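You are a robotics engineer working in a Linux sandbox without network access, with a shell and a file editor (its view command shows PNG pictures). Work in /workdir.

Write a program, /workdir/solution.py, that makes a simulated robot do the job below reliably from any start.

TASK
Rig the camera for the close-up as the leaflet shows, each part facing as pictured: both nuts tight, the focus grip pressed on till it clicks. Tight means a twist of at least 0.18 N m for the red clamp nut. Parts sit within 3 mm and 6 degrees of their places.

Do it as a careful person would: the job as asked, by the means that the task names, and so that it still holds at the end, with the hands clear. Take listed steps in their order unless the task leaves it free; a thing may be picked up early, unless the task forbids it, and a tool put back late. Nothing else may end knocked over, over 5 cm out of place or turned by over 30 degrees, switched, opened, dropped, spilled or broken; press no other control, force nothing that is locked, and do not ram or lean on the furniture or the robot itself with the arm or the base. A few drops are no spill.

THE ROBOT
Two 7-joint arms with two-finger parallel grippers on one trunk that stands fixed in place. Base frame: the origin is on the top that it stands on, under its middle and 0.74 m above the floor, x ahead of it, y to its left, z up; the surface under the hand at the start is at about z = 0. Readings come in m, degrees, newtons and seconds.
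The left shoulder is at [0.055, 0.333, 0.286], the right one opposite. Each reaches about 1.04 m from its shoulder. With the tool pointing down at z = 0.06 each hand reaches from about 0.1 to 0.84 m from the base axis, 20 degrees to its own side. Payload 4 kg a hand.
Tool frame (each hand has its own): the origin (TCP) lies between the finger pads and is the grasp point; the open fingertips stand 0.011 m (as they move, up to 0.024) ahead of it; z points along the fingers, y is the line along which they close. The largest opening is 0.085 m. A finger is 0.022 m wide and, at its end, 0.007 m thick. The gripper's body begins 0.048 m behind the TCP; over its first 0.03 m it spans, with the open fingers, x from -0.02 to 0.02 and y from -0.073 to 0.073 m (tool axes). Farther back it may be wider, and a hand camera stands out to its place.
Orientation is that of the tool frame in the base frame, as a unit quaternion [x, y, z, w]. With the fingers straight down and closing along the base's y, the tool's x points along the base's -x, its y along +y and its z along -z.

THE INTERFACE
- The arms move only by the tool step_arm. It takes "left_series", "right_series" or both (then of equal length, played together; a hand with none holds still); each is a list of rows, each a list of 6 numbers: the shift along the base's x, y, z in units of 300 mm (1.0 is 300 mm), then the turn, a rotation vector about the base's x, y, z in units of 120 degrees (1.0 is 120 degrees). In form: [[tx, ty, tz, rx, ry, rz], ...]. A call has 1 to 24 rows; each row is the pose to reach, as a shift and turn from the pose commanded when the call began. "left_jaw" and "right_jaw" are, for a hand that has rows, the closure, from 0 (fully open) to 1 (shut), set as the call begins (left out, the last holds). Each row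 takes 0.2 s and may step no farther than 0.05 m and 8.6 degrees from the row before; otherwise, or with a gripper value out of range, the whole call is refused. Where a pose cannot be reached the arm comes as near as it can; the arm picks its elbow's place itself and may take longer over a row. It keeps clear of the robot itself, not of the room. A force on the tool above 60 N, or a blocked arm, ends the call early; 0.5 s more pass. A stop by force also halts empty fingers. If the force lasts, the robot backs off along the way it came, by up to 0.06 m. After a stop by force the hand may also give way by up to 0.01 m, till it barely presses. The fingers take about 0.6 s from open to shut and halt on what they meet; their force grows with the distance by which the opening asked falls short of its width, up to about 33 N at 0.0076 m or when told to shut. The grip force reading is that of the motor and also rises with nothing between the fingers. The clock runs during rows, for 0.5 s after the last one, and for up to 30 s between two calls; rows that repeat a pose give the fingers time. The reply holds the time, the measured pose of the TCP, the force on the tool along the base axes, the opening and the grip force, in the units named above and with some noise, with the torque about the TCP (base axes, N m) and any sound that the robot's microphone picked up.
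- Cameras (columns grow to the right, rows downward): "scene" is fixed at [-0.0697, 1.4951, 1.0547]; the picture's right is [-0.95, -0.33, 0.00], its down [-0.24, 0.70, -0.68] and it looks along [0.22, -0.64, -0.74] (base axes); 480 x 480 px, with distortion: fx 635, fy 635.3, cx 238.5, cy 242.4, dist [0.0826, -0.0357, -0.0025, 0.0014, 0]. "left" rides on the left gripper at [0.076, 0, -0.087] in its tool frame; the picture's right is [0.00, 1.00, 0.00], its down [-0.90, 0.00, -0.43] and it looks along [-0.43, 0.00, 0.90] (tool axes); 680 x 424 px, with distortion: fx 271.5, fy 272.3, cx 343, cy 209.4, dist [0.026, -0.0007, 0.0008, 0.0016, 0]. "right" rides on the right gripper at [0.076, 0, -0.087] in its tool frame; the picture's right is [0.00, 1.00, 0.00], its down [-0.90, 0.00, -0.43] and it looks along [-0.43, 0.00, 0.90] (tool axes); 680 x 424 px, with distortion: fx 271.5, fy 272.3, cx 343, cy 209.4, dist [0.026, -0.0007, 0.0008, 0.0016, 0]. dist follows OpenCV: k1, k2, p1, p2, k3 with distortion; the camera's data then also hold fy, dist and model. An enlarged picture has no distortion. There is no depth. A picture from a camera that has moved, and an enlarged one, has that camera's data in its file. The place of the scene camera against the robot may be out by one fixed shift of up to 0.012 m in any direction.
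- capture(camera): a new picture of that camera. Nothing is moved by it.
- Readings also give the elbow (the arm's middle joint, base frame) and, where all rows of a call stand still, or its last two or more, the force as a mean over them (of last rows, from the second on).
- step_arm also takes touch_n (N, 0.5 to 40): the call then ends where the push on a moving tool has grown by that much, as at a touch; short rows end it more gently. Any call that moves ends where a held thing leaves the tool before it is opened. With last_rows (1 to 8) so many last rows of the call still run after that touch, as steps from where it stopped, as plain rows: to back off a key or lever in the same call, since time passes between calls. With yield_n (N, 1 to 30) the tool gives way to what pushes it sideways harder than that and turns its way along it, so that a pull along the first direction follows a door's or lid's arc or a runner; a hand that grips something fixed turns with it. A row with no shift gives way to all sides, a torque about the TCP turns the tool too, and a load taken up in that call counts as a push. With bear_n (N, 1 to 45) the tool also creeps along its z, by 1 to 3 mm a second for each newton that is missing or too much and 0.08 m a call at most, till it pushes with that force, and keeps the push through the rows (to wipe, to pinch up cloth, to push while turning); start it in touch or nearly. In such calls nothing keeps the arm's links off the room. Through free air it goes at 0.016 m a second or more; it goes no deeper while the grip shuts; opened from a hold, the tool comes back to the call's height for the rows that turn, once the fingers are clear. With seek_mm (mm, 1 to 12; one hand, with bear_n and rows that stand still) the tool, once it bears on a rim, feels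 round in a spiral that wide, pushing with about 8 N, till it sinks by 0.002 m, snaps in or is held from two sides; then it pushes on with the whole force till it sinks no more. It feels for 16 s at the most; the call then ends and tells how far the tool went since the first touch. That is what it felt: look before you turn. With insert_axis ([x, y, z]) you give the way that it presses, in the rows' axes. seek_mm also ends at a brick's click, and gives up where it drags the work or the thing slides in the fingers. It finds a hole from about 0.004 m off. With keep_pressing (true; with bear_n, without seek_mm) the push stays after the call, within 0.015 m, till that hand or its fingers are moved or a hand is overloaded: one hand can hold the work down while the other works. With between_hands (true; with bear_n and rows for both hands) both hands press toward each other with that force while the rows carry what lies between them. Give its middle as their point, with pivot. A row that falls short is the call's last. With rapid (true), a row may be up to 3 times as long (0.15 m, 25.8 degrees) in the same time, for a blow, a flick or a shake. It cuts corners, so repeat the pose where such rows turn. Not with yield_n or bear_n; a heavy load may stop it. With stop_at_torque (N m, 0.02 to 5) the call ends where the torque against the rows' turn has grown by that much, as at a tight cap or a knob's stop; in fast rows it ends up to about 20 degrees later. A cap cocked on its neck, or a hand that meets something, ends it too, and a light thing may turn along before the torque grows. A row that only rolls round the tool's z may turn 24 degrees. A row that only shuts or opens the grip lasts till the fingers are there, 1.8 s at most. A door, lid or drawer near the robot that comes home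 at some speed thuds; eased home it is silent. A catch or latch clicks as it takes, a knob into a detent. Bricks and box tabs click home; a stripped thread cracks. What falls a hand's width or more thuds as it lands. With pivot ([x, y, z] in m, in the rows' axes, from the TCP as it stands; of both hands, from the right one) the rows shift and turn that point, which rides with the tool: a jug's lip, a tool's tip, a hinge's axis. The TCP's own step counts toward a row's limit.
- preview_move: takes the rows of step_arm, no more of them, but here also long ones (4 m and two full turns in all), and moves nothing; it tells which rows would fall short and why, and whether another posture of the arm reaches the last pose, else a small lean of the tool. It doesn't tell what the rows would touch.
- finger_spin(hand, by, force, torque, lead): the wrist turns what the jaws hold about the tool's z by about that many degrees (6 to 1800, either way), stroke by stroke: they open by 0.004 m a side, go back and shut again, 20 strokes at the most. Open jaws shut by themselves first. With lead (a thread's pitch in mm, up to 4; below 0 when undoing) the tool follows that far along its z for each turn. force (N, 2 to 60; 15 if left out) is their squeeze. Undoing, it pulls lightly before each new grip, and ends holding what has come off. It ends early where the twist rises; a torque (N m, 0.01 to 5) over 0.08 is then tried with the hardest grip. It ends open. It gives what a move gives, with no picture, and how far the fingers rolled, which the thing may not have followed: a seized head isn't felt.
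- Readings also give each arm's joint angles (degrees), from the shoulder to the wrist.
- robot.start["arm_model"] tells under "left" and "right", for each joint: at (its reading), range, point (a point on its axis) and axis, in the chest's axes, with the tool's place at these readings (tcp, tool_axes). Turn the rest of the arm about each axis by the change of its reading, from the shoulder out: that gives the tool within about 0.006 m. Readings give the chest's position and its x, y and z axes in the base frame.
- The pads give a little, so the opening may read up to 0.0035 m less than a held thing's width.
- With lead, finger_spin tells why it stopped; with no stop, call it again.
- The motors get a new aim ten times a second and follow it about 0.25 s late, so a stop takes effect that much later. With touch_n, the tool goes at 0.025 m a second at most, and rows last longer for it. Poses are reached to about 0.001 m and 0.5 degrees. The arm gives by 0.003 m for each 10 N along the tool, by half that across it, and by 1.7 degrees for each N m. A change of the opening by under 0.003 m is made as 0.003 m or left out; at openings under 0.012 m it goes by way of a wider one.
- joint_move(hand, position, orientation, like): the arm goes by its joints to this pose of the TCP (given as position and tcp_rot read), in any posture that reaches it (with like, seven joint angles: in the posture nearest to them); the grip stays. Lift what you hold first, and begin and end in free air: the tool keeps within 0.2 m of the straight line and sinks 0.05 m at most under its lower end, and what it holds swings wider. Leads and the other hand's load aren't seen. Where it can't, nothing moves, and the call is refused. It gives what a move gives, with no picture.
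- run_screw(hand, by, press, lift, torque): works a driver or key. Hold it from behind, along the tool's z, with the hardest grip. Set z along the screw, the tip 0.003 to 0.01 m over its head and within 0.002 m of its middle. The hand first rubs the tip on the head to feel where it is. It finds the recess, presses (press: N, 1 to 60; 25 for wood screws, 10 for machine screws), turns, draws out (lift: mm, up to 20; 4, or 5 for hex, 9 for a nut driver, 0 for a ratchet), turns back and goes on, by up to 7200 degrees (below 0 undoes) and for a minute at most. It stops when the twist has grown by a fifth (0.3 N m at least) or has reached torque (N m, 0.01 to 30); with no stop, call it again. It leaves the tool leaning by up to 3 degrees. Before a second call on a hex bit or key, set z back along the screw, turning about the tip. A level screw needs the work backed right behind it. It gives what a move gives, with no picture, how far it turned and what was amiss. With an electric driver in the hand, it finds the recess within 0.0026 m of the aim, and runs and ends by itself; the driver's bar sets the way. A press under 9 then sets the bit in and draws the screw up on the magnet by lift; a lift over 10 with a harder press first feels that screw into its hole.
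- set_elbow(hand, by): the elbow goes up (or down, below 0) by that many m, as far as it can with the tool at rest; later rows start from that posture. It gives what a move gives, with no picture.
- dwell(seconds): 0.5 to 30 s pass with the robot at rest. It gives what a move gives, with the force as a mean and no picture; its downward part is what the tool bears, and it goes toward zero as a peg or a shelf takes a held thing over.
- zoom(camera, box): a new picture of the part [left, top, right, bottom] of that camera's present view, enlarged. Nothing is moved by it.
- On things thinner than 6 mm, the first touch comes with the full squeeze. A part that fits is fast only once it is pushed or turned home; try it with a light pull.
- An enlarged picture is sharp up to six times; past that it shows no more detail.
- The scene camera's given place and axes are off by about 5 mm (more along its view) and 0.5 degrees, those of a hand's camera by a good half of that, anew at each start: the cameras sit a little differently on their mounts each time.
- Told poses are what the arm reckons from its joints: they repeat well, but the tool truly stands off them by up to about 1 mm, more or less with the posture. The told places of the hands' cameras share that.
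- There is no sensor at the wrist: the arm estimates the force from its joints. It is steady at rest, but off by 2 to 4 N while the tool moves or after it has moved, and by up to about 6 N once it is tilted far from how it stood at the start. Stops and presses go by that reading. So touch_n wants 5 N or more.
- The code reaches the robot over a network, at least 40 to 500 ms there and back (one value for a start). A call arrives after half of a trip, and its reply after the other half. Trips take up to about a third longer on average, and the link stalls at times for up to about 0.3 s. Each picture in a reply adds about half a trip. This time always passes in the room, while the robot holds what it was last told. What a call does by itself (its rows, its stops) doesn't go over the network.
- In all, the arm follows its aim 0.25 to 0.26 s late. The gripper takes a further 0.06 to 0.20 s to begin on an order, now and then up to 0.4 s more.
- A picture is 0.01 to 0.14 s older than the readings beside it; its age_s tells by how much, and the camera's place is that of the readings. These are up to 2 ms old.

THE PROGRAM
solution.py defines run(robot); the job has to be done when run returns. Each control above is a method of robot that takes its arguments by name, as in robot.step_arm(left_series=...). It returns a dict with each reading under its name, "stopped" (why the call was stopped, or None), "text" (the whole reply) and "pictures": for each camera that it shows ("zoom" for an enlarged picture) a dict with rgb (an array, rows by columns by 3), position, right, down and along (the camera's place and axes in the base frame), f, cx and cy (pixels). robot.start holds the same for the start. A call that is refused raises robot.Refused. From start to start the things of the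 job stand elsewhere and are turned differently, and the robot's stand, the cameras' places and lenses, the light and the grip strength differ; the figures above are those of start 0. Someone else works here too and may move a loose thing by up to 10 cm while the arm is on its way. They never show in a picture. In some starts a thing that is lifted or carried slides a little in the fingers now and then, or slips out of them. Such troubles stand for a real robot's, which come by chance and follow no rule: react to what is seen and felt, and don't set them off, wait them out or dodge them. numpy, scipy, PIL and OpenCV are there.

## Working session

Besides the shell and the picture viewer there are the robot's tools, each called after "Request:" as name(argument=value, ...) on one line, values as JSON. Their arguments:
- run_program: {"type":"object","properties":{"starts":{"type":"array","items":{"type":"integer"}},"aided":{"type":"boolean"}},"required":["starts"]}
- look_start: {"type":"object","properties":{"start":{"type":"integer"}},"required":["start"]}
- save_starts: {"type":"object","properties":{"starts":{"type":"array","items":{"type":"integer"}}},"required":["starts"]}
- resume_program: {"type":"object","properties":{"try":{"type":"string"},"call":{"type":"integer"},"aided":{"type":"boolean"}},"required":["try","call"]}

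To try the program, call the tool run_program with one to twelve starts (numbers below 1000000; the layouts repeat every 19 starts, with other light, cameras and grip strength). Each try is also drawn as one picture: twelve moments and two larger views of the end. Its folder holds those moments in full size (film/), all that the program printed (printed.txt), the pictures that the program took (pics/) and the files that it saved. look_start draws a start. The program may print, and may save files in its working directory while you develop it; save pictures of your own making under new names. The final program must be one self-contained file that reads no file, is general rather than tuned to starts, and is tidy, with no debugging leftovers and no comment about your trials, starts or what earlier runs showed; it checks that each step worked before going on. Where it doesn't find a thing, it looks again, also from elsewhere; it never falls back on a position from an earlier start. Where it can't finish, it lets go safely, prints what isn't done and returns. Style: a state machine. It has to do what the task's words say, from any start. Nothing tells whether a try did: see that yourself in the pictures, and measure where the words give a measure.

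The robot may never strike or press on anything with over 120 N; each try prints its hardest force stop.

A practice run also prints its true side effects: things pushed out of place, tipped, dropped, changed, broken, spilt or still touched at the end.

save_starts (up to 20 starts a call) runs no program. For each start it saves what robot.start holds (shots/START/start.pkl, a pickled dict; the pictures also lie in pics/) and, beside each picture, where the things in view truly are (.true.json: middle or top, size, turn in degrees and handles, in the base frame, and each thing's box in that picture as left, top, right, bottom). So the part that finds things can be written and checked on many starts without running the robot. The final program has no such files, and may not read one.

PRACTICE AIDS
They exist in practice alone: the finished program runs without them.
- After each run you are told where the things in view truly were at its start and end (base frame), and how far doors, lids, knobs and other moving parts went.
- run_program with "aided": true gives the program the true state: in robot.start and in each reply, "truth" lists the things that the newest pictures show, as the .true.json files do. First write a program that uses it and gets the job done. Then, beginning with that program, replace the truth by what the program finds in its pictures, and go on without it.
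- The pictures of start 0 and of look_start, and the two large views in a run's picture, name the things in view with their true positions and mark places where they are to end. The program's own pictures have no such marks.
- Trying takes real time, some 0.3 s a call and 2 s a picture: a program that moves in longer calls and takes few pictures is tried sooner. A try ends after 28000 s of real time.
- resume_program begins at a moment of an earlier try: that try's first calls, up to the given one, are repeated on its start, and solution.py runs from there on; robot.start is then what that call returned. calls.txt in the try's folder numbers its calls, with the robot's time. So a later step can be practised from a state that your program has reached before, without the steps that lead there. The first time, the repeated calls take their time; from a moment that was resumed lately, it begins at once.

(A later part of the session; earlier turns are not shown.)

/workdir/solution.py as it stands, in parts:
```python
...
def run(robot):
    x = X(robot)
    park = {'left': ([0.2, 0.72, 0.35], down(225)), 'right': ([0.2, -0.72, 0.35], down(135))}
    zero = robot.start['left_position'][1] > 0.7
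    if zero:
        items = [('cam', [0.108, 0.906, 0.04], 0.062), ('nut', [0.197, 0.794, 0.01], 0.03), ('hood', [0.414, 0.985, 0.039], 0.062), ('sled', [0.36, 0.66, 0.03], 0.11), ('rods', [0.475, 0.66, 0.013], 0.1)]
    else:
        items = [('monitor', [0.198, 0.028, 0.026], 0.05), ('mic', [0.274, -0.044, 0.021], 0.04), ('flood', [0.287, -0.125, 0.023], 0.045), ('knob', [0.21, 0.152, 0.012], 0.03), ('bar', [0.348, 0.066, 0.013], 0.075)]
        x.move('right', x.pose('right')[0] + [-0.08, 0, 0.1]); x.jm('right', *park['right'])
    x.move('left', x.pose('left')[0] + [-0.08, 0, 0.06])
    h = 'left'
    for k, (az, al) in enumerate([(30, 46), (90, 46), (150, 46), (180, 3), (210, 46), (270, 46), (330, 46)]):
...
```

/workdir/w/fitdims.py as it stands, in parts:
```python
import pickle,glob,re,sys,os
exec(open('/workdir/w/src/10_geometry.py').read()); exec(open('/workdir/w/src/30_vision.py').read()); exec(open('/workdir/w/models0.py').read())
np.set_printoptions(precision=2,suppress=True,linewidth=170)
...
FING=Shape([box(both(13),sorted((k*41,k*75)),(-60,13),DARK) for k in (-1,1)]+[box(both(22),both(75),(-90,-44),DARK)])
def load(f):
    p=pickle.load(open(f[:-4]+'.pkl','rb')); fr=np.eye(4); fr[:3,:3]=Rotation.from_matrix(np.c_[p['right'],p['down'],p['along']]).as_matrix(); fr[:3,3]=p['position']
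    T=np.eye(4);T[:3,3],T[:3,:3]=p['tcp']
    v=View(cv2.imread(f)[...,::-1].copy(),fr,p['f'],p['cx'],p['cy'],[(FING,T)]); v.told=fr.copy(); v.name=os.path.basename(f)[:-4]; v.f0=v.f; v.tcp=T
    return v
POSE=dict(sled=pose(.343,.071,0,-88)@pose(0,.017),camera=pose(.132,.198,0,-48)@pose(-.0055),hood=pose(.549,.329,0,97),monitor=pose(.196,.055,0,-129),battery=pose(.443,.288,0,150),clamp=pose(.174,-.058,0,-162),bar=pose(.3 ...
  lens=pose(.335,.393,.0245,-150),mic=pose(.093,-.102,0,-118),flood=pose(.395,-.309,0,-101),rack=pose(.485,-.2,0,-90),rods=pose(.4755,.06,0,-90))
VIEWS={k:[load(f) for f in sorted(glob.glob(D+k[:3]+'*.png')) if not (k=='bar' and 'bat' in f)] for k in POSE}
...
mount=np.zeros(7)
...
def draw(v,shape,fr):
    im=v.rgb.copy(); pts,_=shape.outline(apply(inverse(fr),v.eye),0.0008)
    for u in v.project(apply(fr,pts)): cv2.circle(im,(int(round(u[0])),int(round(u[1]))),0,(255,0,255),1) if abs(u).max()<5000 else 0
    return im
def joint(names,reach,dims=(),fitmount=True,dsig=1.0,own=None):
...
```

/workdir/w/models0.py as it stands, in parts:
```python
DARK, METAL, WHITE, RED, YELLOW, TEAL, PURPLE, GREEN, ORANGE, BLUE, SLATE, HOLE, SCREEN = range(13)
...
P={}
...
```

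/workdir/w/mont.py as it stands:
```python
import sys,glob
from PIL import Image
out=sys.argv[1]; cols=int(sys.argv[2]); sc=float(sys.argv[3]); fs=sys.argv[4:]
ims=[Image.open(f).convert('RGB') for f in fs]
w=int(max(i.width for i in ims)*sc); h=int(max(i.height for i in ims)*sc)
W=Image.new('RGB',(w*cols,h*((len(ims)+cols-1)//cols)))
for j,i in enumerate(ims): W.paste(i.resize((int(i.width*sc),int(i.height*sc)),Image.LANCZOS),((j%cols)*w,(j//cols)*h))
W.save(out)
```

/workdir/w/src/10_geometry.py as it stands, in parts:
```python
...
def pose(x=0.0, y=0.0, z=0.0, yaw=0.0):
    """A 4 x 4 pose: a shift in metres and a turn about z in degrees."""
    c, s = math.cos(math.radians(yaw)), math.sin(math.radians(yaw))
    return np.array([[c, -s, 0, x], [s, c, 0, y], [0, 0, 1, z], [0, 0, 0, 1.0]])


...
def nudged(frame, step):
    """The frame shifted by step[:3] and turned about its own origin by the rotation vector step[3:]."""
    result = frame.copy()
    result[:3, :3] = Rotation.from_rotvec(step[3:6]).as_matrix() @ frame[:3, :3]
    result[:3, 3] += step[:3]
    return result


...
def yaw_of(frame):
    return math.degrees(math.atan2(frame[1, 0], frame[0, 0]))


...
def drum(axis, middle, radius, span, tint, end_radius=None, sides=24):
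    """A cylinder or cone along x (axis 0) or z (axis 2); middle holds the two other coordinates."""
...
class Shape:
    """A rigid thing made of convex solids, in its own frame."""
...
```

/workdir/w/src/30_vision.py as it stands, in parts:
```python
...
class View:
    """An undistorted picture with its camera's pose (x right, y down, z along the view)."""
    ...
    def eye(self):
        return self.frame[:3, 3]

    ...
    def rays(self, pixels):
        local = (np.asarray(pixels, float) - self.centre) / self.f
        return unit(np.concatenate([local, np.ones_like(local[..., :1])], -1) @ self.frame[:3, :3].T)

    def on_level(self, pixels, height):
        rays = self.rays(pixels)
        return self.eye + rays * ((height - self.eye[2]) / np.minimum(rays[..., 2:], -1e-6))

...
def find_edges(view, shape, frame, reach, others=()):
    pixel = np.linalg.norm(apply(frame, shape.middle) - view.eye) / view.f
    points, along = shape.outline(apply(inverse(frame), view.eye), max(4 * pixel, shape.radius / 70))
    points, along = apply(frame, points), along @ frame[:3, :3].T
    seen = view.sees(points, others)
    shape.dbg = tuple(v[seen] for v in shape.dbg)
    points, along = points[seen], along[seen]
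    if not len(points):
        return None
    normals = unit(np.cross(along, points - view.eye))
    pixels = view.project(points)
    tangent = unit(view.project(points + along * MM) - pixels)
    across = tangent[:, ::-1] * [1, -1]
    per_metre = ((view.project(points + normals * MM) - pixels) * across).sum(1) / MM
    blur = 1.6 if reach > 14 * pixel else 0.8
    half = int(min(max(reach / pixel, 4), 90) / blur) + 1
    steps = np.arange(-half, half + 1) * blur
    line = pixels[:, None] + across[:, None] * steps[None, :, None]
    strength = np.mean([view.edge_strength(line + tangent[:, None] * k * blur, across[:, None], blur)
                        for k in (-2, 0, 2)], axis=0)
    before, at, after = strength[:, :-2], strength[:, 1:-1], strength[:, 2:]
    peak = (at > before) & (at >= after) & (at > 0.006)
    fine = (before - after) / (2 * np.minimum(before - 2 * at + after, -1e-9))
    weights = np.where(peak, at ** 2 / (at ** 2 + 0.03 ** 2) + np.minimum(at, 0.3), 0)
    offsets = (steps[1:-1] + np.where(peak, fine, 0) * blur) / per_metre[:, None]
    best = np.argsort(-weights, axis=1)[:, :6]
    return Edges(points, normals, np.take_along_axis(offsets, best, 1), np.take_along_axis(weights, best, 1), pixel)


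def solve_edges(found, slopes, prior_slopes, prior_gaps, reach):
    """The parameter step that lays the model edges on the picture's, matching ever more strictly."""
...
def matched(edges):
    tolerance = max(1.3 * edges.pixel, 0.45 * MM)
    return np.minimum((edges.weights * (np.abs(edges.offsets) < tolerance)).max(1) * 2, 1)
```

Request:
run_program(starts=[0,16])

```text
start 0: the program ran to its end; ended at 135 s after 85 calls; force stops 0; side effects: none; picture: runs/006_start0/film.png
truly, at the start (base frame, m): camera sled middle [0.352, 0.66, 0.032], turned -90.0 degrees; carbon rod middle [0.453, 0.66, 0.013], turned -90.0 degrees; rod clamp middle [0.14, 0.715, 0.006], turned 139.0 degrees; carbon rod middle [0.498, 0.66, 0.013], turned -90.0 degrees; rod clamp middle [0.151, 0.609, 0.006], turned -65.0 degrees; film camera middle [0.108, 0.906, 0.041], turned -152.0 degrees; macro lens middle [0.433, 0.883, 0.025], turned -126.0 degrees; filter hood middle [0.414, 0.985, 0.039], turned -9.0 degrees; orange lens filter middle [0.485, 0.46, 0.047], turned -90.0 degrees; green lens filter middle [0.485, 0.42, 0.047], turned -90.0 degrees; memory cartridge middle [0.485, 0.34, 0.022], turned -90.0 degrees; camera battery middle [0.166, 1.007, 0.025], turned 154.0 degrees; accessory bar middle [0.386, 0.401, 0.013], turned 168.0 degrees; little monitor middle [0.166, 0.488, 0.026], turned -73.0 degrees; camera microphone middle [0.249, 0.507, 0.021], turned -88.0 degrees; camera floodlight middle [0.242, 0.283, 0.023], turned -171.0 degrees
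truly, at the end (base frame, m): camera sled middle [0.352, 0.66, 0.032], turned -90.0 degrees; carbon rod middle [0.453, 0.66, 0.013], turned -90.0 degrees; rod clamp middle [0.14, 0.715, 0.006], turned 139.0 degrees; carbon rod middle [0.498, 0.66, 0.013], turned -90.0 degrees; rod clamp middle [0.151, 0.609, 0.006], turned -65.0 degrees; film camera middle [0.108, 0.906, 0.041], turned -152.0 degrees; macro lens middle [0.433, 0.883, 0.025], turned -126.0 degrees; filter hood middle [0.414, 0.985, 0.039], turned -9.0 degrees; orange lens filter middle [0.485, 0.46, 0.047], turned -90.0 degrees; green lens filter middle [0.485, 0.42, 0.047], turned -90.0 degrees; memory cartridge middle [0.485, 0.34, 0.022], turned -90.0 degrees; camera battery middle [0.166, 1.007, 0.025], turned 154.0 degrees; accessory bar middle [0.386, 0.401, 0.013], turned 168.0 degrees; little monitor middle [0.166, 0.488, 0.026], turned -73.0 degrees; camera microphone middle [0.249, 0.507, 0.021], turned -88.0 degrees; camera floodlight middle [0.242, 0.283, 0.023], turned -171.0 degrees
stopped None ['right hand out of reach, approached as far as the arm can: row 10 (row 10: joint 6, 7 at its end (1 is at the shoulder); short by 0.012 m and 6.0 degrees)']
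0 0.0853 0.0
0.4 0.0513 0.0
0.7 0.0252 0.0
0.9 0.0088 0.0

start 16: the program ran to its end; ended at 127 s after 72 calls; force stops 0; side effects: none; picture: runs/006_start16/film.png
truly, at the start (base frame, m): camera sled middle [0.352, 0.26, 0.032], turned -90.0 degrees; carbon rod middle [0.453, 0.26, 0.013], turned -90.0 degrees; rod clamp middle [0.213, 0.35, 0.006], turned 98.0 degrees; carbon rod middle [0.498, 0.26, 0.013], turned -90.0 degrees; rod clamp middle [0.4, -0.055, 0.006], turned 164.0 degrees; film camera middle [0.101, 0.511, 0.041], turned -89.0 degrees; macro lens middle [0.362, 0.592, 0.025], turned 67.0 degrees; filter hood middle [0.579, 0.528, 0.039], turned -128.0 degrees; orange lens filter middle [0.485, 0.06, 0.047], turned -90.0 degrees; green lens filter middle [0.485, 0.02, 0.047], turned -90.0 degrees; memory cartridge middle [0.485, -0.06, 0.022], turned -90.0 degrees; camera battery middle [0.467, 0.59, 0.025], turned 73.0 degrees; accessory bar middle [0.348, 0.066, 0.013], turned -94.0 degrees; little monitor middle [0.198, 0.028, 0.026], turned 153.0 degrees; camera microphone middle [0.274, -0.044, 0.021], turned -152.0 degrees; camera floodlight middle [0.287, -0.125, 0.023], turned -173.0 degrees
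truly, at the end (base frame, m): camera sled middle [0.352, 0.26, 0.032], turned -90.0 degrees; carbon rod middle [0.453, 0.26, 0.013], turned -90.0 degrees; rod clamp middle [0.213, 0.35, 0.006], turned 98.0 degrees; carbon rod middle [0.498, 0.26, 0.013], turned -90.0 degrees; rod clamp middle [0.4, -0.055, 0.006], turned 164.0 degrees; film camera middle [0.101, 0.511, 0.041], turned -89.0 degrees; macro lens middle [0.362, 0.592, 0.025], turned 67.0 degrees; filter hood middle [0.579, 0.528, 0.039], turned -128.0 degrees; orange lens filter middle [0.485, 0.06, 0.047], turned -90.0 degrees; green lens filter middle [0.485, 0.02, 0.047], turned -90.0 degrees; memory cartridge middle [0.485, -0.06, 0.022], turned -90.0 degrees; camera battery middle [0.467, 0.59, 0.025], turned 73.0 degrees; accessory bar middle [0.348, 0.066, 0.013], turned -94.0 degrees; little monitor middle [0.198, 0.028, 0.026], turned 153.0 degrees; camera microphone middle [0.274, -0.044, 0.021], turned -152.0 degrees; camera floodlight middle [0.287, -0.125, 0.023], turned -173.0 degrees
```

```bash
cd /workdir; for d in runs/00[67]*; do ls $d/my/*.png | xargs -n1 basename | tr '\n' ' '; echo; cut -c1-200 $d/printed.txt; done
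```

```text
cam0.png cam2.png cam3.png cam4.png cam5.png cam6.png grip0.png grip4.png grip7.png grip9.png hood4.png hood5.png nut0.png nut1.png nut2.png nut3.png nut4.png nut5.png nut6.png own0.png own4.png own7.png own9.png rods1.png rods2.png rods4.png rods5.png side.png sled1.png sled2.png sled3.png sled4.png sled5.png 
stopped None ['right hand out of reach, approached as far as the arm can: row 10 (row 10: joint 6, 7 at its end (1 is at the shoulder); short by 0.012 m and 6.0 degrees)']
0 0.0853 0.0
0.4 0.0513 0.0
0.7 0.0252 0.0
0.9 0.0088 0.0
bar1.png bar2.png bar3.png bar4.png bar5.png flood0.png flood1.png flood3.png flood4.png flood5.png flood6.png knob0.png knob3.png knob5.png knob6.png leaf0.png leaf1.png mic0.png mic1.png mic3.png mic4.png mic5.png mic6.png monitor0.png monitor3.png monitor5.png monitor6.png 
```

```bash
cd /workdir; a=runs/006_start0/my; b=runs/006_start16/my; python3 w/mont.py w/a.png 4 0.72 $a/cam0.png $a/cam2.png $a/cam4.png $a/cam5.png $a/nut1.png $b/knob5.png $b/monitor3.png $b/monitor6.png $b/flood3.png $b/flood4.png $b/leaf0.png $b/leaf1.png $a/grip0.png $a/grip7.png $a/side.png $a/own7.png
```

```text
(no output)
```

View /workdir/w/a.png

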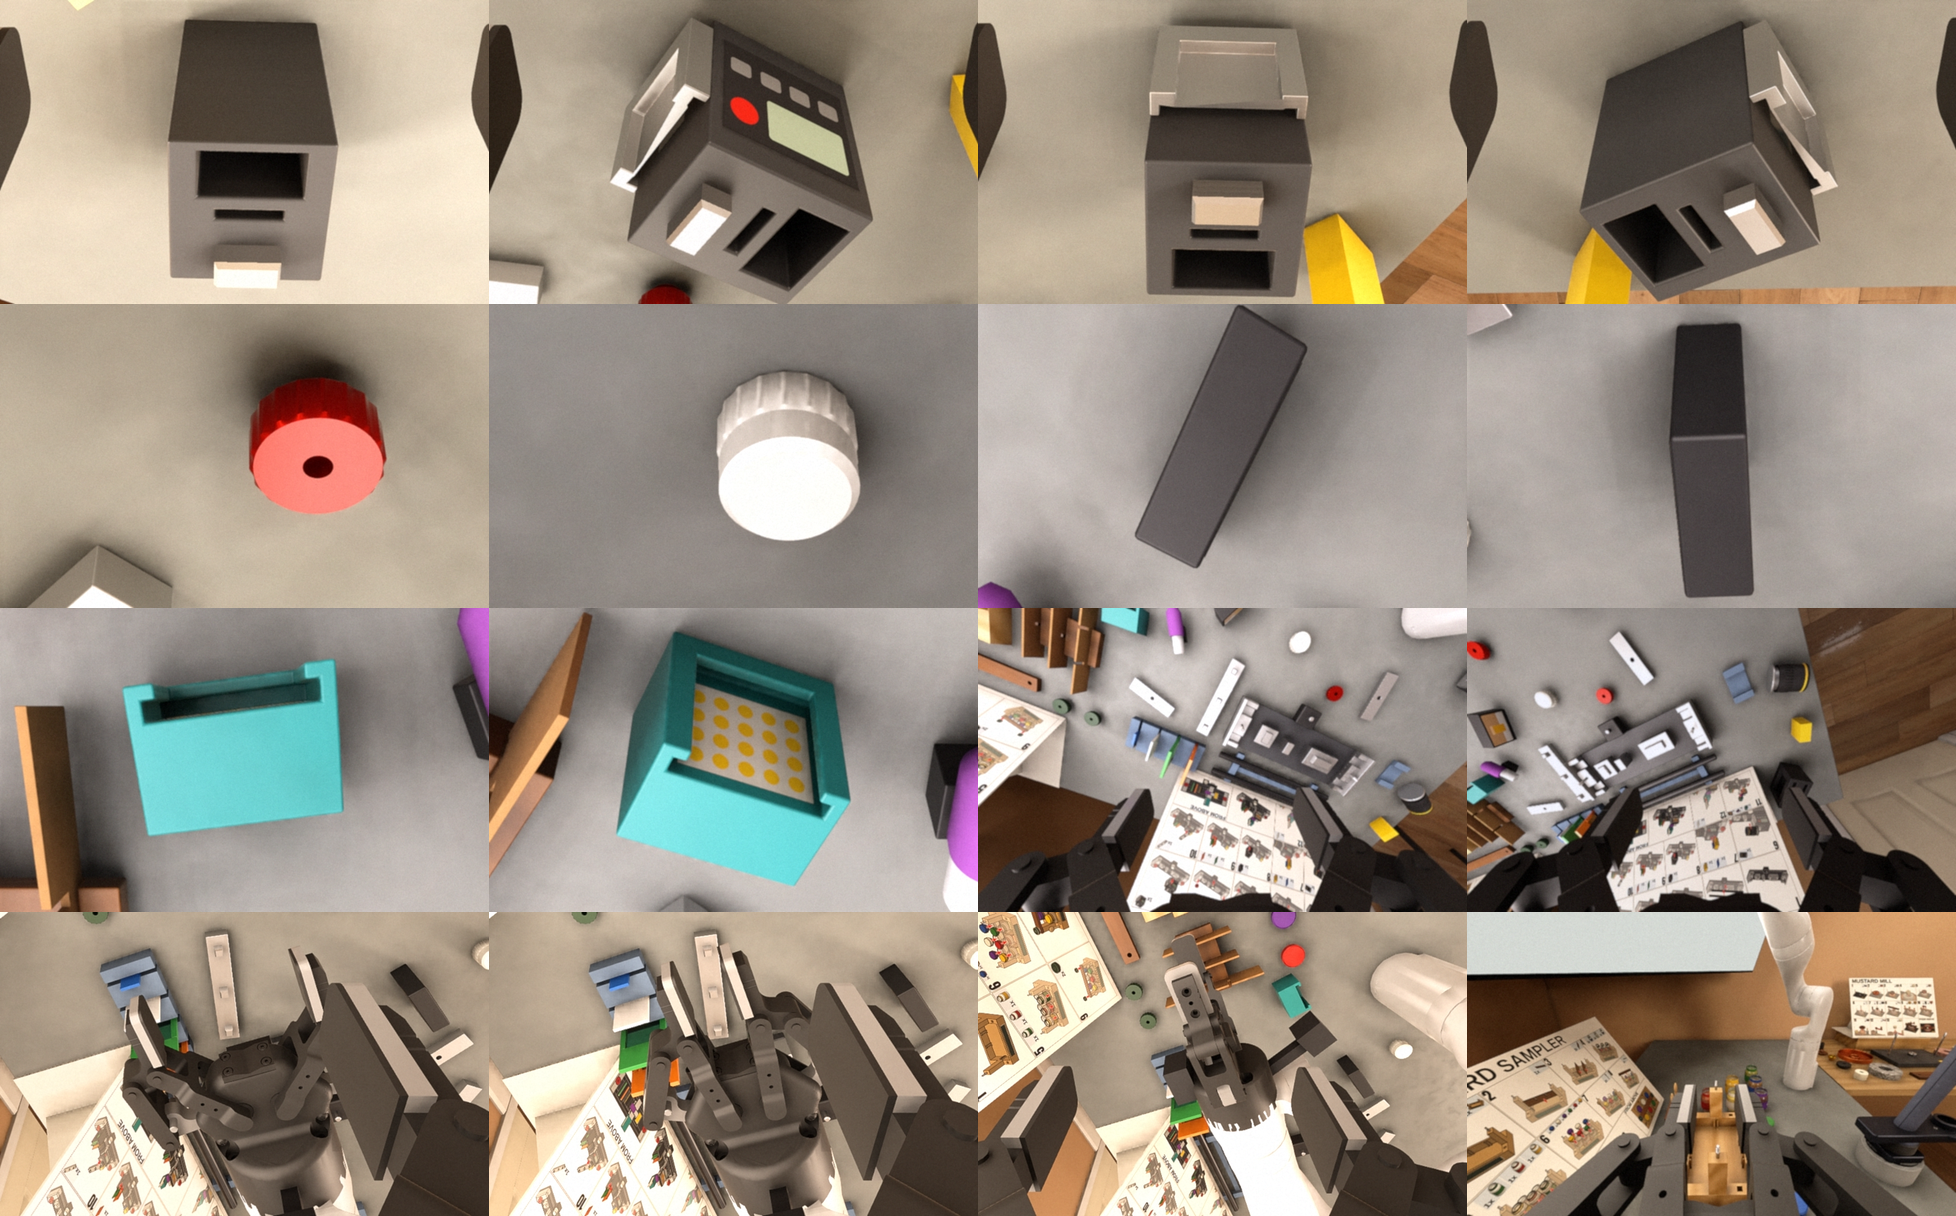

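```bash
cd /workdir/w; cat >> models0.py <<'EOF'
def nut(p): return [drum(2,(0,0),p['r'],(0,p['H']),RED,sides=32),drum(2,(0,0),p['h'],(5,p['H']+.05),HOLE)]
P['nut']=dict(r=13,H=12,h=3)
def knob(p): return [drum(2,(0,0),p['r'],(0,p['z1']),WHITE,sides=32),drum(2,(0,0),p['r'],(p['z1'],p['H']),WHITE,p['r2'],sides=32)]
P['knob']=dict(r=14,z1=22,H=24,r2=13)
P['camera']=dict(L=35,W=29,H=70,b0=-31,b1=-9,bw=19,c0=-2.5,c1=2.5,cw=12.7,s0=14,s1=26,sw=12,sz=81,sch=2.5,stp=1,m0=41,m1=46,mw=29,mi=26,ml=20,mz0=2,mf=12,mz=48)
P['mic']=dict(f0=-14,f1=10,fw=12,fz=18,z=28.5,r0=9,x0=-32,x1=-6,r1=12,x2=27,x3=32,r2=8)
P['flood']=dict(x0=-18.5,x1=9.5,x2=14.7,x3=18.5,W=27,H=46,fz=5,wi=22.6,wl=18.5)
P['bar'].update(H=14,v0=-60,v2=60,pl=5,pw=5,ch=2.2)
P['rods'].update(z=13.5,r=7.5,bz=4)
P['sled'].update({'W': 50, 'plate': 15.7, 'b0': 0.5, 'b1': 39.5, 'bv0': -85.2, 'bv1': -48.6, 'bz': 29.0, 'su': 20.1, 'sv': -68.1, 'sr': 4.1, 'sz': 42.7, 'h0': 62.3, 'h1': 98.1, 'hw': 18.9, 'hz': 37.9, 'ht0': 72.1, 'ht1': 88.2, 'htw': 12.0, 'htz': 47.5, 'hch': 2.2, 'htp': 1.1, 'c0': -83.0, 'c1': -17.1, 'cw': 18.9, 'cz': 40.0, 'ct0': -70.1, 'ct1': -30.0, 'ctw': 8.0, 'ctz': 52.7, 'cch': 2.2, 'ctp': 1.1, 'r0': 26.3, 'r1': 40.0, 'rw': 11.7, 'rz': 53.5, 'e0': 123.2, 'w0': 147.5, 'w1': 154.2, 'ww': 50.0, 'wz': 45.9, 'floor': 22.6, 'mw': 21.9, 'mz': 34.4, 'mch': 3.1, 'mtp': 1.8, 'tu': 134.8, 'tr': 3.0, 'tz': 64.4, 'o0': 38.2, 'oz': 34.6, 'och': 3.3, 'otp': 1.8})
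EOF
cat > fit2.py <<'EOF'
import fitdims as F,sys
from fitdims import *
which=sys.argv[1]
F.POSE.clear();F.VIEWS.clear()
if which=='0':
    D='/workdir/runs/006_start0/my/'
    F.POSE.update(sled=pose(.352,.66,0,-90)@pose(0,.0175),camera=pose(.108,.906,0,-152)@pose(-.0055),hood=pose(.414,.985,0,-9),nut=pose(.197,.794),rods=pose(.4755,.66,0,-90)); easy=['sled','hood']
else:
    D='/workdir/runs/006_start16/my/'
    F.POSE.update(monitor=pose(.198,.028,0,153),mic=pose(.274,-.044,0,-152),flood=pose(.287,-.125,0,-173),knob=pose(.21,.152),bar=pose(.348,.066,0,-94)); easy=['bar','flood','monitor']
for k in POSE: VIEWS[k]=[load(f) for f in sorted(glob.glob(D+k[:3]+'*.png'))]
for r in (.008,.005,.003,.002): joint(easy,r)
al=list(POSE)
for r in (.02,.012,.006,.004): joint([k for k in al if k not in easy],r,fitmount=False)
for r in (.004,.003,.002,.002): joint(al,r,dims=[k for k in al if k not in easy])
for r in (.002,.0015,.001,.001): joint(al,r,dims=[k for k in al if k not in ('sled',)],own=.0004)
for k in al: print(k,POSE[k][:3,3]*1000,round(yaw_of(POSE[k]),1),{q:round(float(x),1) for q,x in P[k].items()} if k!='sled' else '')
for k in al:
    for v in VIEWS[k]: cv2.imwrite(f'/workdir/w/ov_{v.name}.png',draw(v,Shape(globals()[k](P[k])),POSE[k])[...,::-1])
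if which!='0':
    def tri(obs):
        A=np.zeros((3,3));b=np.zeros(3)
        for n,u in obs:
            v=load(D+n+'.png'); v.frame=v.told@nudged(np.eye(4),F.mount[:6]); d=v.rays(u); M=np.eye(3)-np.outer(d,d);A+=M;b+=M@v.eye
        return np.linalg.solve(A,b)
    v=load(D+'leaf1.png'); v.frame=v.told@nudged(np.eye(4),F.mount[:6]); print(v.on_level([((1752-1467)/.72,(768-608)/.72)],0)*1000)
    v=load(D+'leaf0.png'); v.frame=v.told@nudged(np.eye(4),F.mount[:6]); print(v.on_level([((1178-978)/.72,(770-608)/.72)],0)*1000)
EOF
(python3 fit2.py 0 | tail -7 &  python3 fit2.py 16 | tail -9; wait)
```

```text
0.001 mount [1.7  2.54 6.51] [ 0.18 -0.1   0.36] -0.0221 {'monitor': 0.95, 'mic': 0.63, 'flood': 0.9, 'knob': 0.97, 'bar': 0.78}
0.001 mount [1.76 2.43 6.32] [ 0.15 -0.12  0.36] -0.021 {'monitor': 0.95, 'mic': 0.62, 'flood': 0.9, 'knob': 0.97, 'bar': 0.78}
monitor [196.89  27.63   0.  ] 152.4 {'L': 33.6, 'W': 10.8, 'H': 50.7}
mic [273.44 -44.23  -0.  ] -152.0 {'f0': -13.7, 'f1': 9.8, 'fw': 11.9, 'fz': 17.1, 'z': 28.5, 'r0': 9.0, 'x0': -32.8, 'x1': -6.3, 'r1': 12.0, 'x2': 26.3, 'x3': 32.0, 'r2': 8.1}
flood [ 286.21 -125.92    0.  ] -173.3 {'x0': -18.5, 'x1': 9.5, 'x2': 14.7, 'x3': 18.1, 'W': 26.8, 'H': 45.3, 'fz': 6.8, 'wi': 22.6, 'wl': 19.2}
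knob [197.54 155.05  -0.  ] 20.4 {'r': 15.6, 'z1': 20.1, 'H': 20.1, 'r2': 15.6}
bar [347.5   64.82  -0.  ] -94.3 {'L': 12.9, 'W': 77.8, 'H': 14.0, 'v0': -60.1, 'v1': 0.0, 'v2': 60.0, 'u': -0.2, 'pl': 4.9, 'pw': 5.0, 'pz': 25.4, 'ch': 2.3, 'tp': 0.9}
[[520.87 465.84   0.  ]]
[[536.06  41.05   0.  ]]
0.001 mount [-1.3  -1.    0.51] [0.2  0.33 0.4 ] -0.0098 {'sled': 0.78, 'camera': 0.83, 'hood': 0.97, 'nut': 0.84, 'rods': 0.93}
0.001 mount [-1.3  -1.01  0.47] [0.2  0.33 0.4 ] -0.0096 {'sled': 0.78, 'camera': 0.83, 'hood': 0.96, 'nut': 0.84, 'rods': 0.93}
sled [369.45 660.42  -0.  ] -90.0 
camera [112.12 908.44   0.  ] -152.5 {'L': 34.9, 'W': 28.8, 'H': 71.5, 'b0': -31.2, 'b1': -9.1, 'bw': 19.1, 'c0': -3.2, 'c1': 1.9, 'cw': 12.6, 's0': 15.0, 's1': 26.8, 'sw': 11.9, 'sz': 79.0, 'sch': 0.3, 'stp': -0.2, 'm0': 40.0, 'm1': 46.0, 'mw': 29.1, 'mi': 25.5, 'ml': 19.8, 'mz0': 7.9, 'mf': 7.9, 'mz': 49.7}
hood [413.7  985.59   0.  ] -8.7 {'L': 23.9, 'W': 37.8, 'H': 77.4, 's': 12.0, 'sh': 3.6, 'sw': 30.7}
nut [212.17 801.23   0.  ] 5.0 {'r': 14.1, 'H': 18.2, 'h': 3.2}
rods [475.32 660.51   0.  ] -90.0 {'v': 22.4, 'z': 13.7, 'r': 7.0, 'L': 146.0, 'u0': 92.3, 'u1': 108.3, 'W': 40.5, 'H': 11.6, 'bw': 5.8, 'bz': 3.9}
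```

```bash
cd /workdir/w; python3 mont.py a.png 3 0.9 ov_cam2.png ov_cam3.png ov_cam4.png ov_cam5.png ov_knob5.png ov_knob3.png ov_nut1.png ov_mic3.png ov_flood4.png
```

```text
(no output)
```

View /workdir/w/a.png

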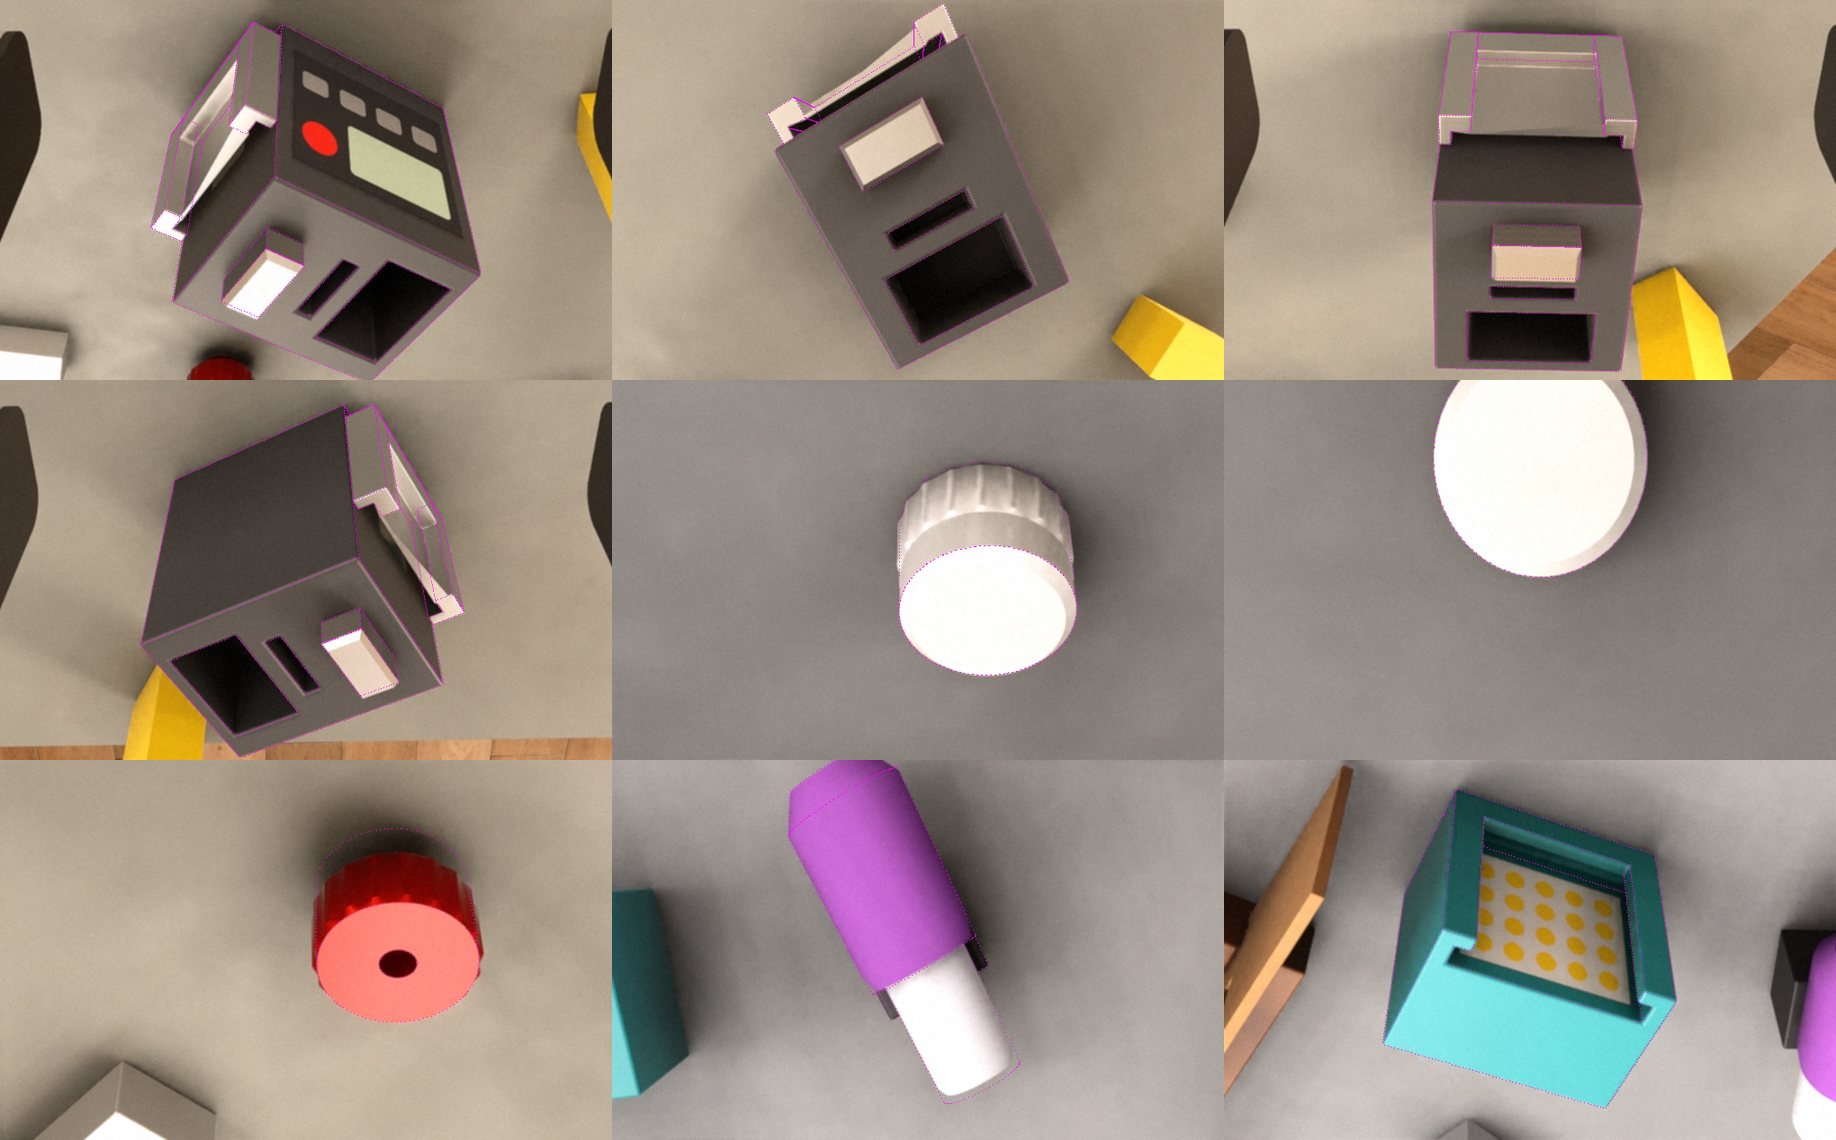

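```bash
cd /workdir/w; cat > fit3.py <<'EOF'
import fitdims as F,sys
from fitdims import *
F.POSE.clear();F.VIEWS.clear()
D='/workdir/runs/006_start16/my/'
P['flood'].update(fz=7,wl=19); P['mic'].update(x0=-31.6,fz=17.5); P['knob'].update(r=15.6,z1=20,H=22,r2=14); P['monitor'].update(W=10.8,H=51.5)
P['rack'].update({'u0': -80.0, 'u1': 80., 'W': 33, 'H': 20, 'g0': 3.5, 'g1': 2.8})
P['lens'].update({'fr': 24.9, 'f0': -31.2, 'f1': -28.1, 'nr': 19.2, 'b0': -20.1, 'r': 24.1, 'g0': 24.0, 'g1': 27.2, 'b1': 32.0})
F.POSE.update(monitor=pose(.197,.0276,0,152.4),mic=pose(.2734,-.0442,0,-152),flood=pose(.2862,-.1259,0,-173.3),knob=pose(.1975,.155),bar=pose(.3475,.0648,0,-94.3))
for k in POSE: VIEWS[k]=[load(f) for f in sorted(glob.glob(D+k[:3]+'*.png'))]
F.POSE.update(sled=pose(.369,.26,0,-90),rack=pose(.485,0,0,-90),battery=pose(.467,.59,0,73))
for k in ('sled','rack','battery'): VIEWS[k]=[]
for k in POSE: VIEWS[k]+=[load(D+'leaf0.png'),load(D+'leaf1.png')]
print(VIEWS['sled'][0].f,VIEWS['sled'][0].centre,VIEWS['sled'][0].size)
al=list(POSE)
for r in (.008,.006,.005,.003,.002,.002,.002,.002): joint(al,r)
for r in (.002,.0015,.001,.001): joint(al,r,dims=['mic','flood','knob','monitor','bar'],own=.0003)
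for k in al[:5]: print(k,POSE[k][:3,3]*1000,round(yaw_of(POSE[k]),1),{q:round(float(x),1) for q,x in P[k].items()} if k!='sled' else '')
EOF
python3 fit3.py | cut -c1-220
```

```text
276.0 [344.4 209.4] [680 423]
0.008 mount [1.25 2.91 2.08] [0.18 0.05 0.42] -0.0033 {'monitor': 0.42, 'mic': 0.22, 'flood': 0.32, 'knob': 0.35, 'bar': 0.26, 'sled': 0.42, 'rack': 0.1, 'battery': 0.28}
0.006 mount [1.22 3.06 2.85] [0.24 0.05 0.43] -0.0071 {'monitor': 0.75, 'mic': 0.53, 'flood': 0.74, 'knob': 0.68, 'bar': 0.62, 'sled': 0.56, 'rack': 0.38, 'battery': 0.44}
0.005 mount [1.23 3.08 3.5 ] [0.25 0.05 0.43] -0.0098 {'monitor': 0.73, 'mic': 0.53, 'flood': 0.72, 'knob': 0.7, 'bar': 0.66, 'sled': 0.57, 'rack': 0.37, 'battery': 0.43}
0.003 mount [1.42 3.34 3.65] [ 0.32 -0.01  0.4 ] -0.0109 {'monitor': 0.72, 'mic': 0.52, 'flood': 0.73, 'knob': 0.7, 'bar': 0.64, 'sled': 0.56, 'rack': 0.38, 'battery': 0.43}
0.002 mount [1.45 3.71 3.55] [ 0.42 -0.01  0.4 ] -0.0114 {'monitor': 0.73, 'mic': 0.52, 'flood': 0.7, 'knob': 0.7, 'bar': 0.6, 'sled': 0.57, 'rack': 0.38, 'battery': 0.44}
0.002 mount [1.47 3.64 3.6 ] [ 0.4  -0.02  0.4 ] -0.0115 {'monitor': 0.74, 'mic': 0.5, 'flood': 0.67, 'knob': 0.68, 'bar': 0.58, 'sled': 0.57, 'rack': 0.38, 'battery': 0.43}
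0.002 mount [1.46 3.8  3.65] [ 0.44 -0.02  0.4 ] -0.012 {'monitor': 0.74, 'mic': 0.5, 'flood': 0.68, 'knob': 0.69, 'bar': 0.58, 'sled': 0.57, 'rack': 0.38, 'battery': 0.43}
0.002 mount [1.46 3.76 3.7 ] [ 0.43 -0.02  0.4 ] -0.0121 {'monitor': 0.75, 'mic': 0.5, 'flood': 0.66, 'knob': 0.68, 'bar': 0.58, 'sled': 0.58, 'rack': 0.38, 'battery': 0.43}Traceback (most recent call last):
  File "/workdir/w/fit3.py", line 16, in <module>
    for r in (.002,.0015,.001,.001): joint(al,r,dims=['mic','flood','knob','monitor','bar'],own=.0003)
                                     ~~~~~^^^^^^^^^^^^^^^^^^^^^^^^^^^^^^^^^^^^^^^^^^^^^^^^^^^^^^^^^^^^
  File "/workdir/w/fitdims.py", line 53, in joint
    st=solve_edges(F,S,np.diag(pr),gap,reach)
  File "<string>", line 115, in solve_edges
    r = gufunc(a, b, signature=signature)
    raise LinAlgError("Singular matrix")
numpy.linalg.LinAlgError: Singular matrix
```

```bash
cd /workdir/w; cat > fit4.py <<'EOF'
import fitdims as F,sys,json
from fitdims import *
P['flood'].update(fz=7,wl=19); P['mic'].update(x0=-31.6,fz=17.5); P['monitor'].update(W=10.8,H=51.5); P['camera'].update(H=72,m0=40,mz=50)
P['rack'].update({'u0': -80.0, 'u1': 80., 'W': 33, 'H': 20, 'g0': 3.5, 'g1': 2.8})
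NM={'camera sled':('sled',pose(0,.0175)),'film camera':('camera',pose(-.0055)),'filter hood':('hood',pose()),'little monitor':('monitor',pose()),'camera battery':('battery',pose()),'rod clamp':('clamp',pose()),'accessory bar':('bar',pose()),'camera floodlight':('flood',pose()),'camera microphone':('mic',pose())}
SH={k:Shape(globals()[k](P[k])) for k in P}
def things(i):
    th={}
    for c in ('scene','left','right'):
        for t in json.load(open(f'/workdir/shots/{i}/pics/000_{c}.true.json'))['things']: th[t['name'],tuple(t['centre'])]=t
    o=[(SH[NM[t['name']][0]],pose(*t['centre'][:2],0,t['yaw'])@NM[t['name']][1]) for t in th.values() if t['name'] in NM]
    g=[t for t in th.values() if t['name'].startswith('green')][0]
    return o+[(SH['rack'],pose(.485,g['centre'][1]-.02,0,-90))]
def calib(v,objs):
    tot=np.zeros(8)
    for reach in (.012,.008,.006,.004,.004,.003,.003):
        Fs=[];S=[];sc=[]
        for i,(sh,fr) in enumerate(objs):
            e=find_edges(v,sh,fr,reach)
            if e is None: continue
            n=e.normals;C=v.frame[:3,:3];loc=(e.points-v.eye)@C;J=np.zeros((len(n),8+3*len(objs)))
            J[:,:3]=-n@C; J[:,3:6]=-np.cross(e.points-v.eye,n)@C; J[:,6]=((n@C)[:,:2]*loc[:,:2]).sum(1); J[:,7]=(n@C)[:,1]*loc[:,1]
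            J[:,8+3*i:10+3*i]=n[:,:2]; J[:,10+3*i]=np.cross(e.points-fr[:3,3],n)[:,2]
            Fs.append(e);S.append(J);sc.append(matched(e))
        st=solve_edges(Fs,S,np.diag([1/.005]*3+[1/.01]*3+[1/.02,1/.01]+[1/.0003,1/.0003,1/.005]*len(objs)),np.zeros(8+3*len(objs)),reach)
        v.frame=v.frame@nudged(np.eye(4),st[:6]); v.f=v.f*np.array([1+st[6],1+st[6]+st[7]]); tot+=st[:8]
    print(tot[:3]*1000,np.degrees(tot[3:6]),'f%%: %.2f aspect%%: %.2f score %.2f'%(tot[6]*100,tot[7]*100,np.concatenate(sc).mean()))
import inspect
src=open('/workdir/w/src/30_vision.py').read().replace('/ view.f\n','/ np.mean(view.f)\n'); exec(src)
D='/workdir/runs/006_start16/my/'
for n in ('leaf0','leaf1'): calib(load(D+n+'.png'),things(16))
for i in (16,0,9,1,4,10,13,14):
    s=pickle.load(open(f'/workdir/shots/{i}/start.pkl','rb')); p=s['pictures']['left']
    K=np.array([[p['f'],0,p['cx']],[0,p['fy'],p['cy']],[0,0,1]]);K2=K.copy();K2[1,1]=p['f']
    fr=np.eye(4); fr[:3,:3]=Rotation.from_matrix(np.c_[p['right'],p['down'],p['along']]).as_matrix(); fr[:3,3]=p['position']
    T=np.eye(4);T[:3,3]=s['left_position'];T[:3,:3]=Rotation.from_quat(s['left_tcp_rot']).as_matrix()
    print(i,end=' ');calib(View(cv2.undistort(p['rgb'],K,p['dist'],None,K2),fr,p['f'],p['cx'],p['cy'],[(FING,T)]),things(i))
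EOF
python3 fit4.py; cd /workdir; cat runs/005_start9/pics/0{05,20}_zoom.json 2>/dev/null; ls runs/005_start9/pics | head -12
```

```text
[3.08 1.15 1.96] [-0.44 -0.01  0.28] f%: -0.24 aspect%: -0.31 score 0.67
[ 2.1  -0.08  2.49] [-0.29 -0.07  0.27] f%: -0.11 aspect%: -0.98 score 0.68
16 [ 3.41  1.51 -0.34] [-0.27 -0.27  0.09] f%: -0.40 aspect%: 0.47 score 0.77
0 [1.06 0.85 1.56] [0.22 0.04 0.26] f%: -0.47 aspect%: 0.09 score 0.79
9 [-1.97  2.33 -0.91] [-0.51  0.06  0.07] f%: 0.16 aspect%: -0.54 score 0.76
1 [-0.21 -0.48 -0.06] [-0.04 -0.42  0.36] f%: 0.73 aspect%: -0.14 score 0.80
4 [ 1.95  2.27 -4.85] [-0.03  0.05 -0.  ] f%: -0.21 aspect%: -0.46 score 0.83
10 [ 0.28 -0.4   0.66] [ 0.15  0.16 -0.19] f%: 0.94 aspect%: -0.26 score 0.84
13 [ 1.12  2.2  -5.97] [ 0.29 -0.07 -0.2 ] f%: 1.26 aspect%: -0.32 score 0.84
14 [ 2.15  1.28 -1.17] [-0.12  0.13 -0.28] f%: 0.55 aspect%: -0.54 score 0.80
000_left.json
000_left.png
000_right.json
000_right.png
000_scene.json
000_scene.png
009_zoom.json
009_zoom.png
011_zoom.json
011_zoom.png
014_zoom.json
014_zoom.png
```

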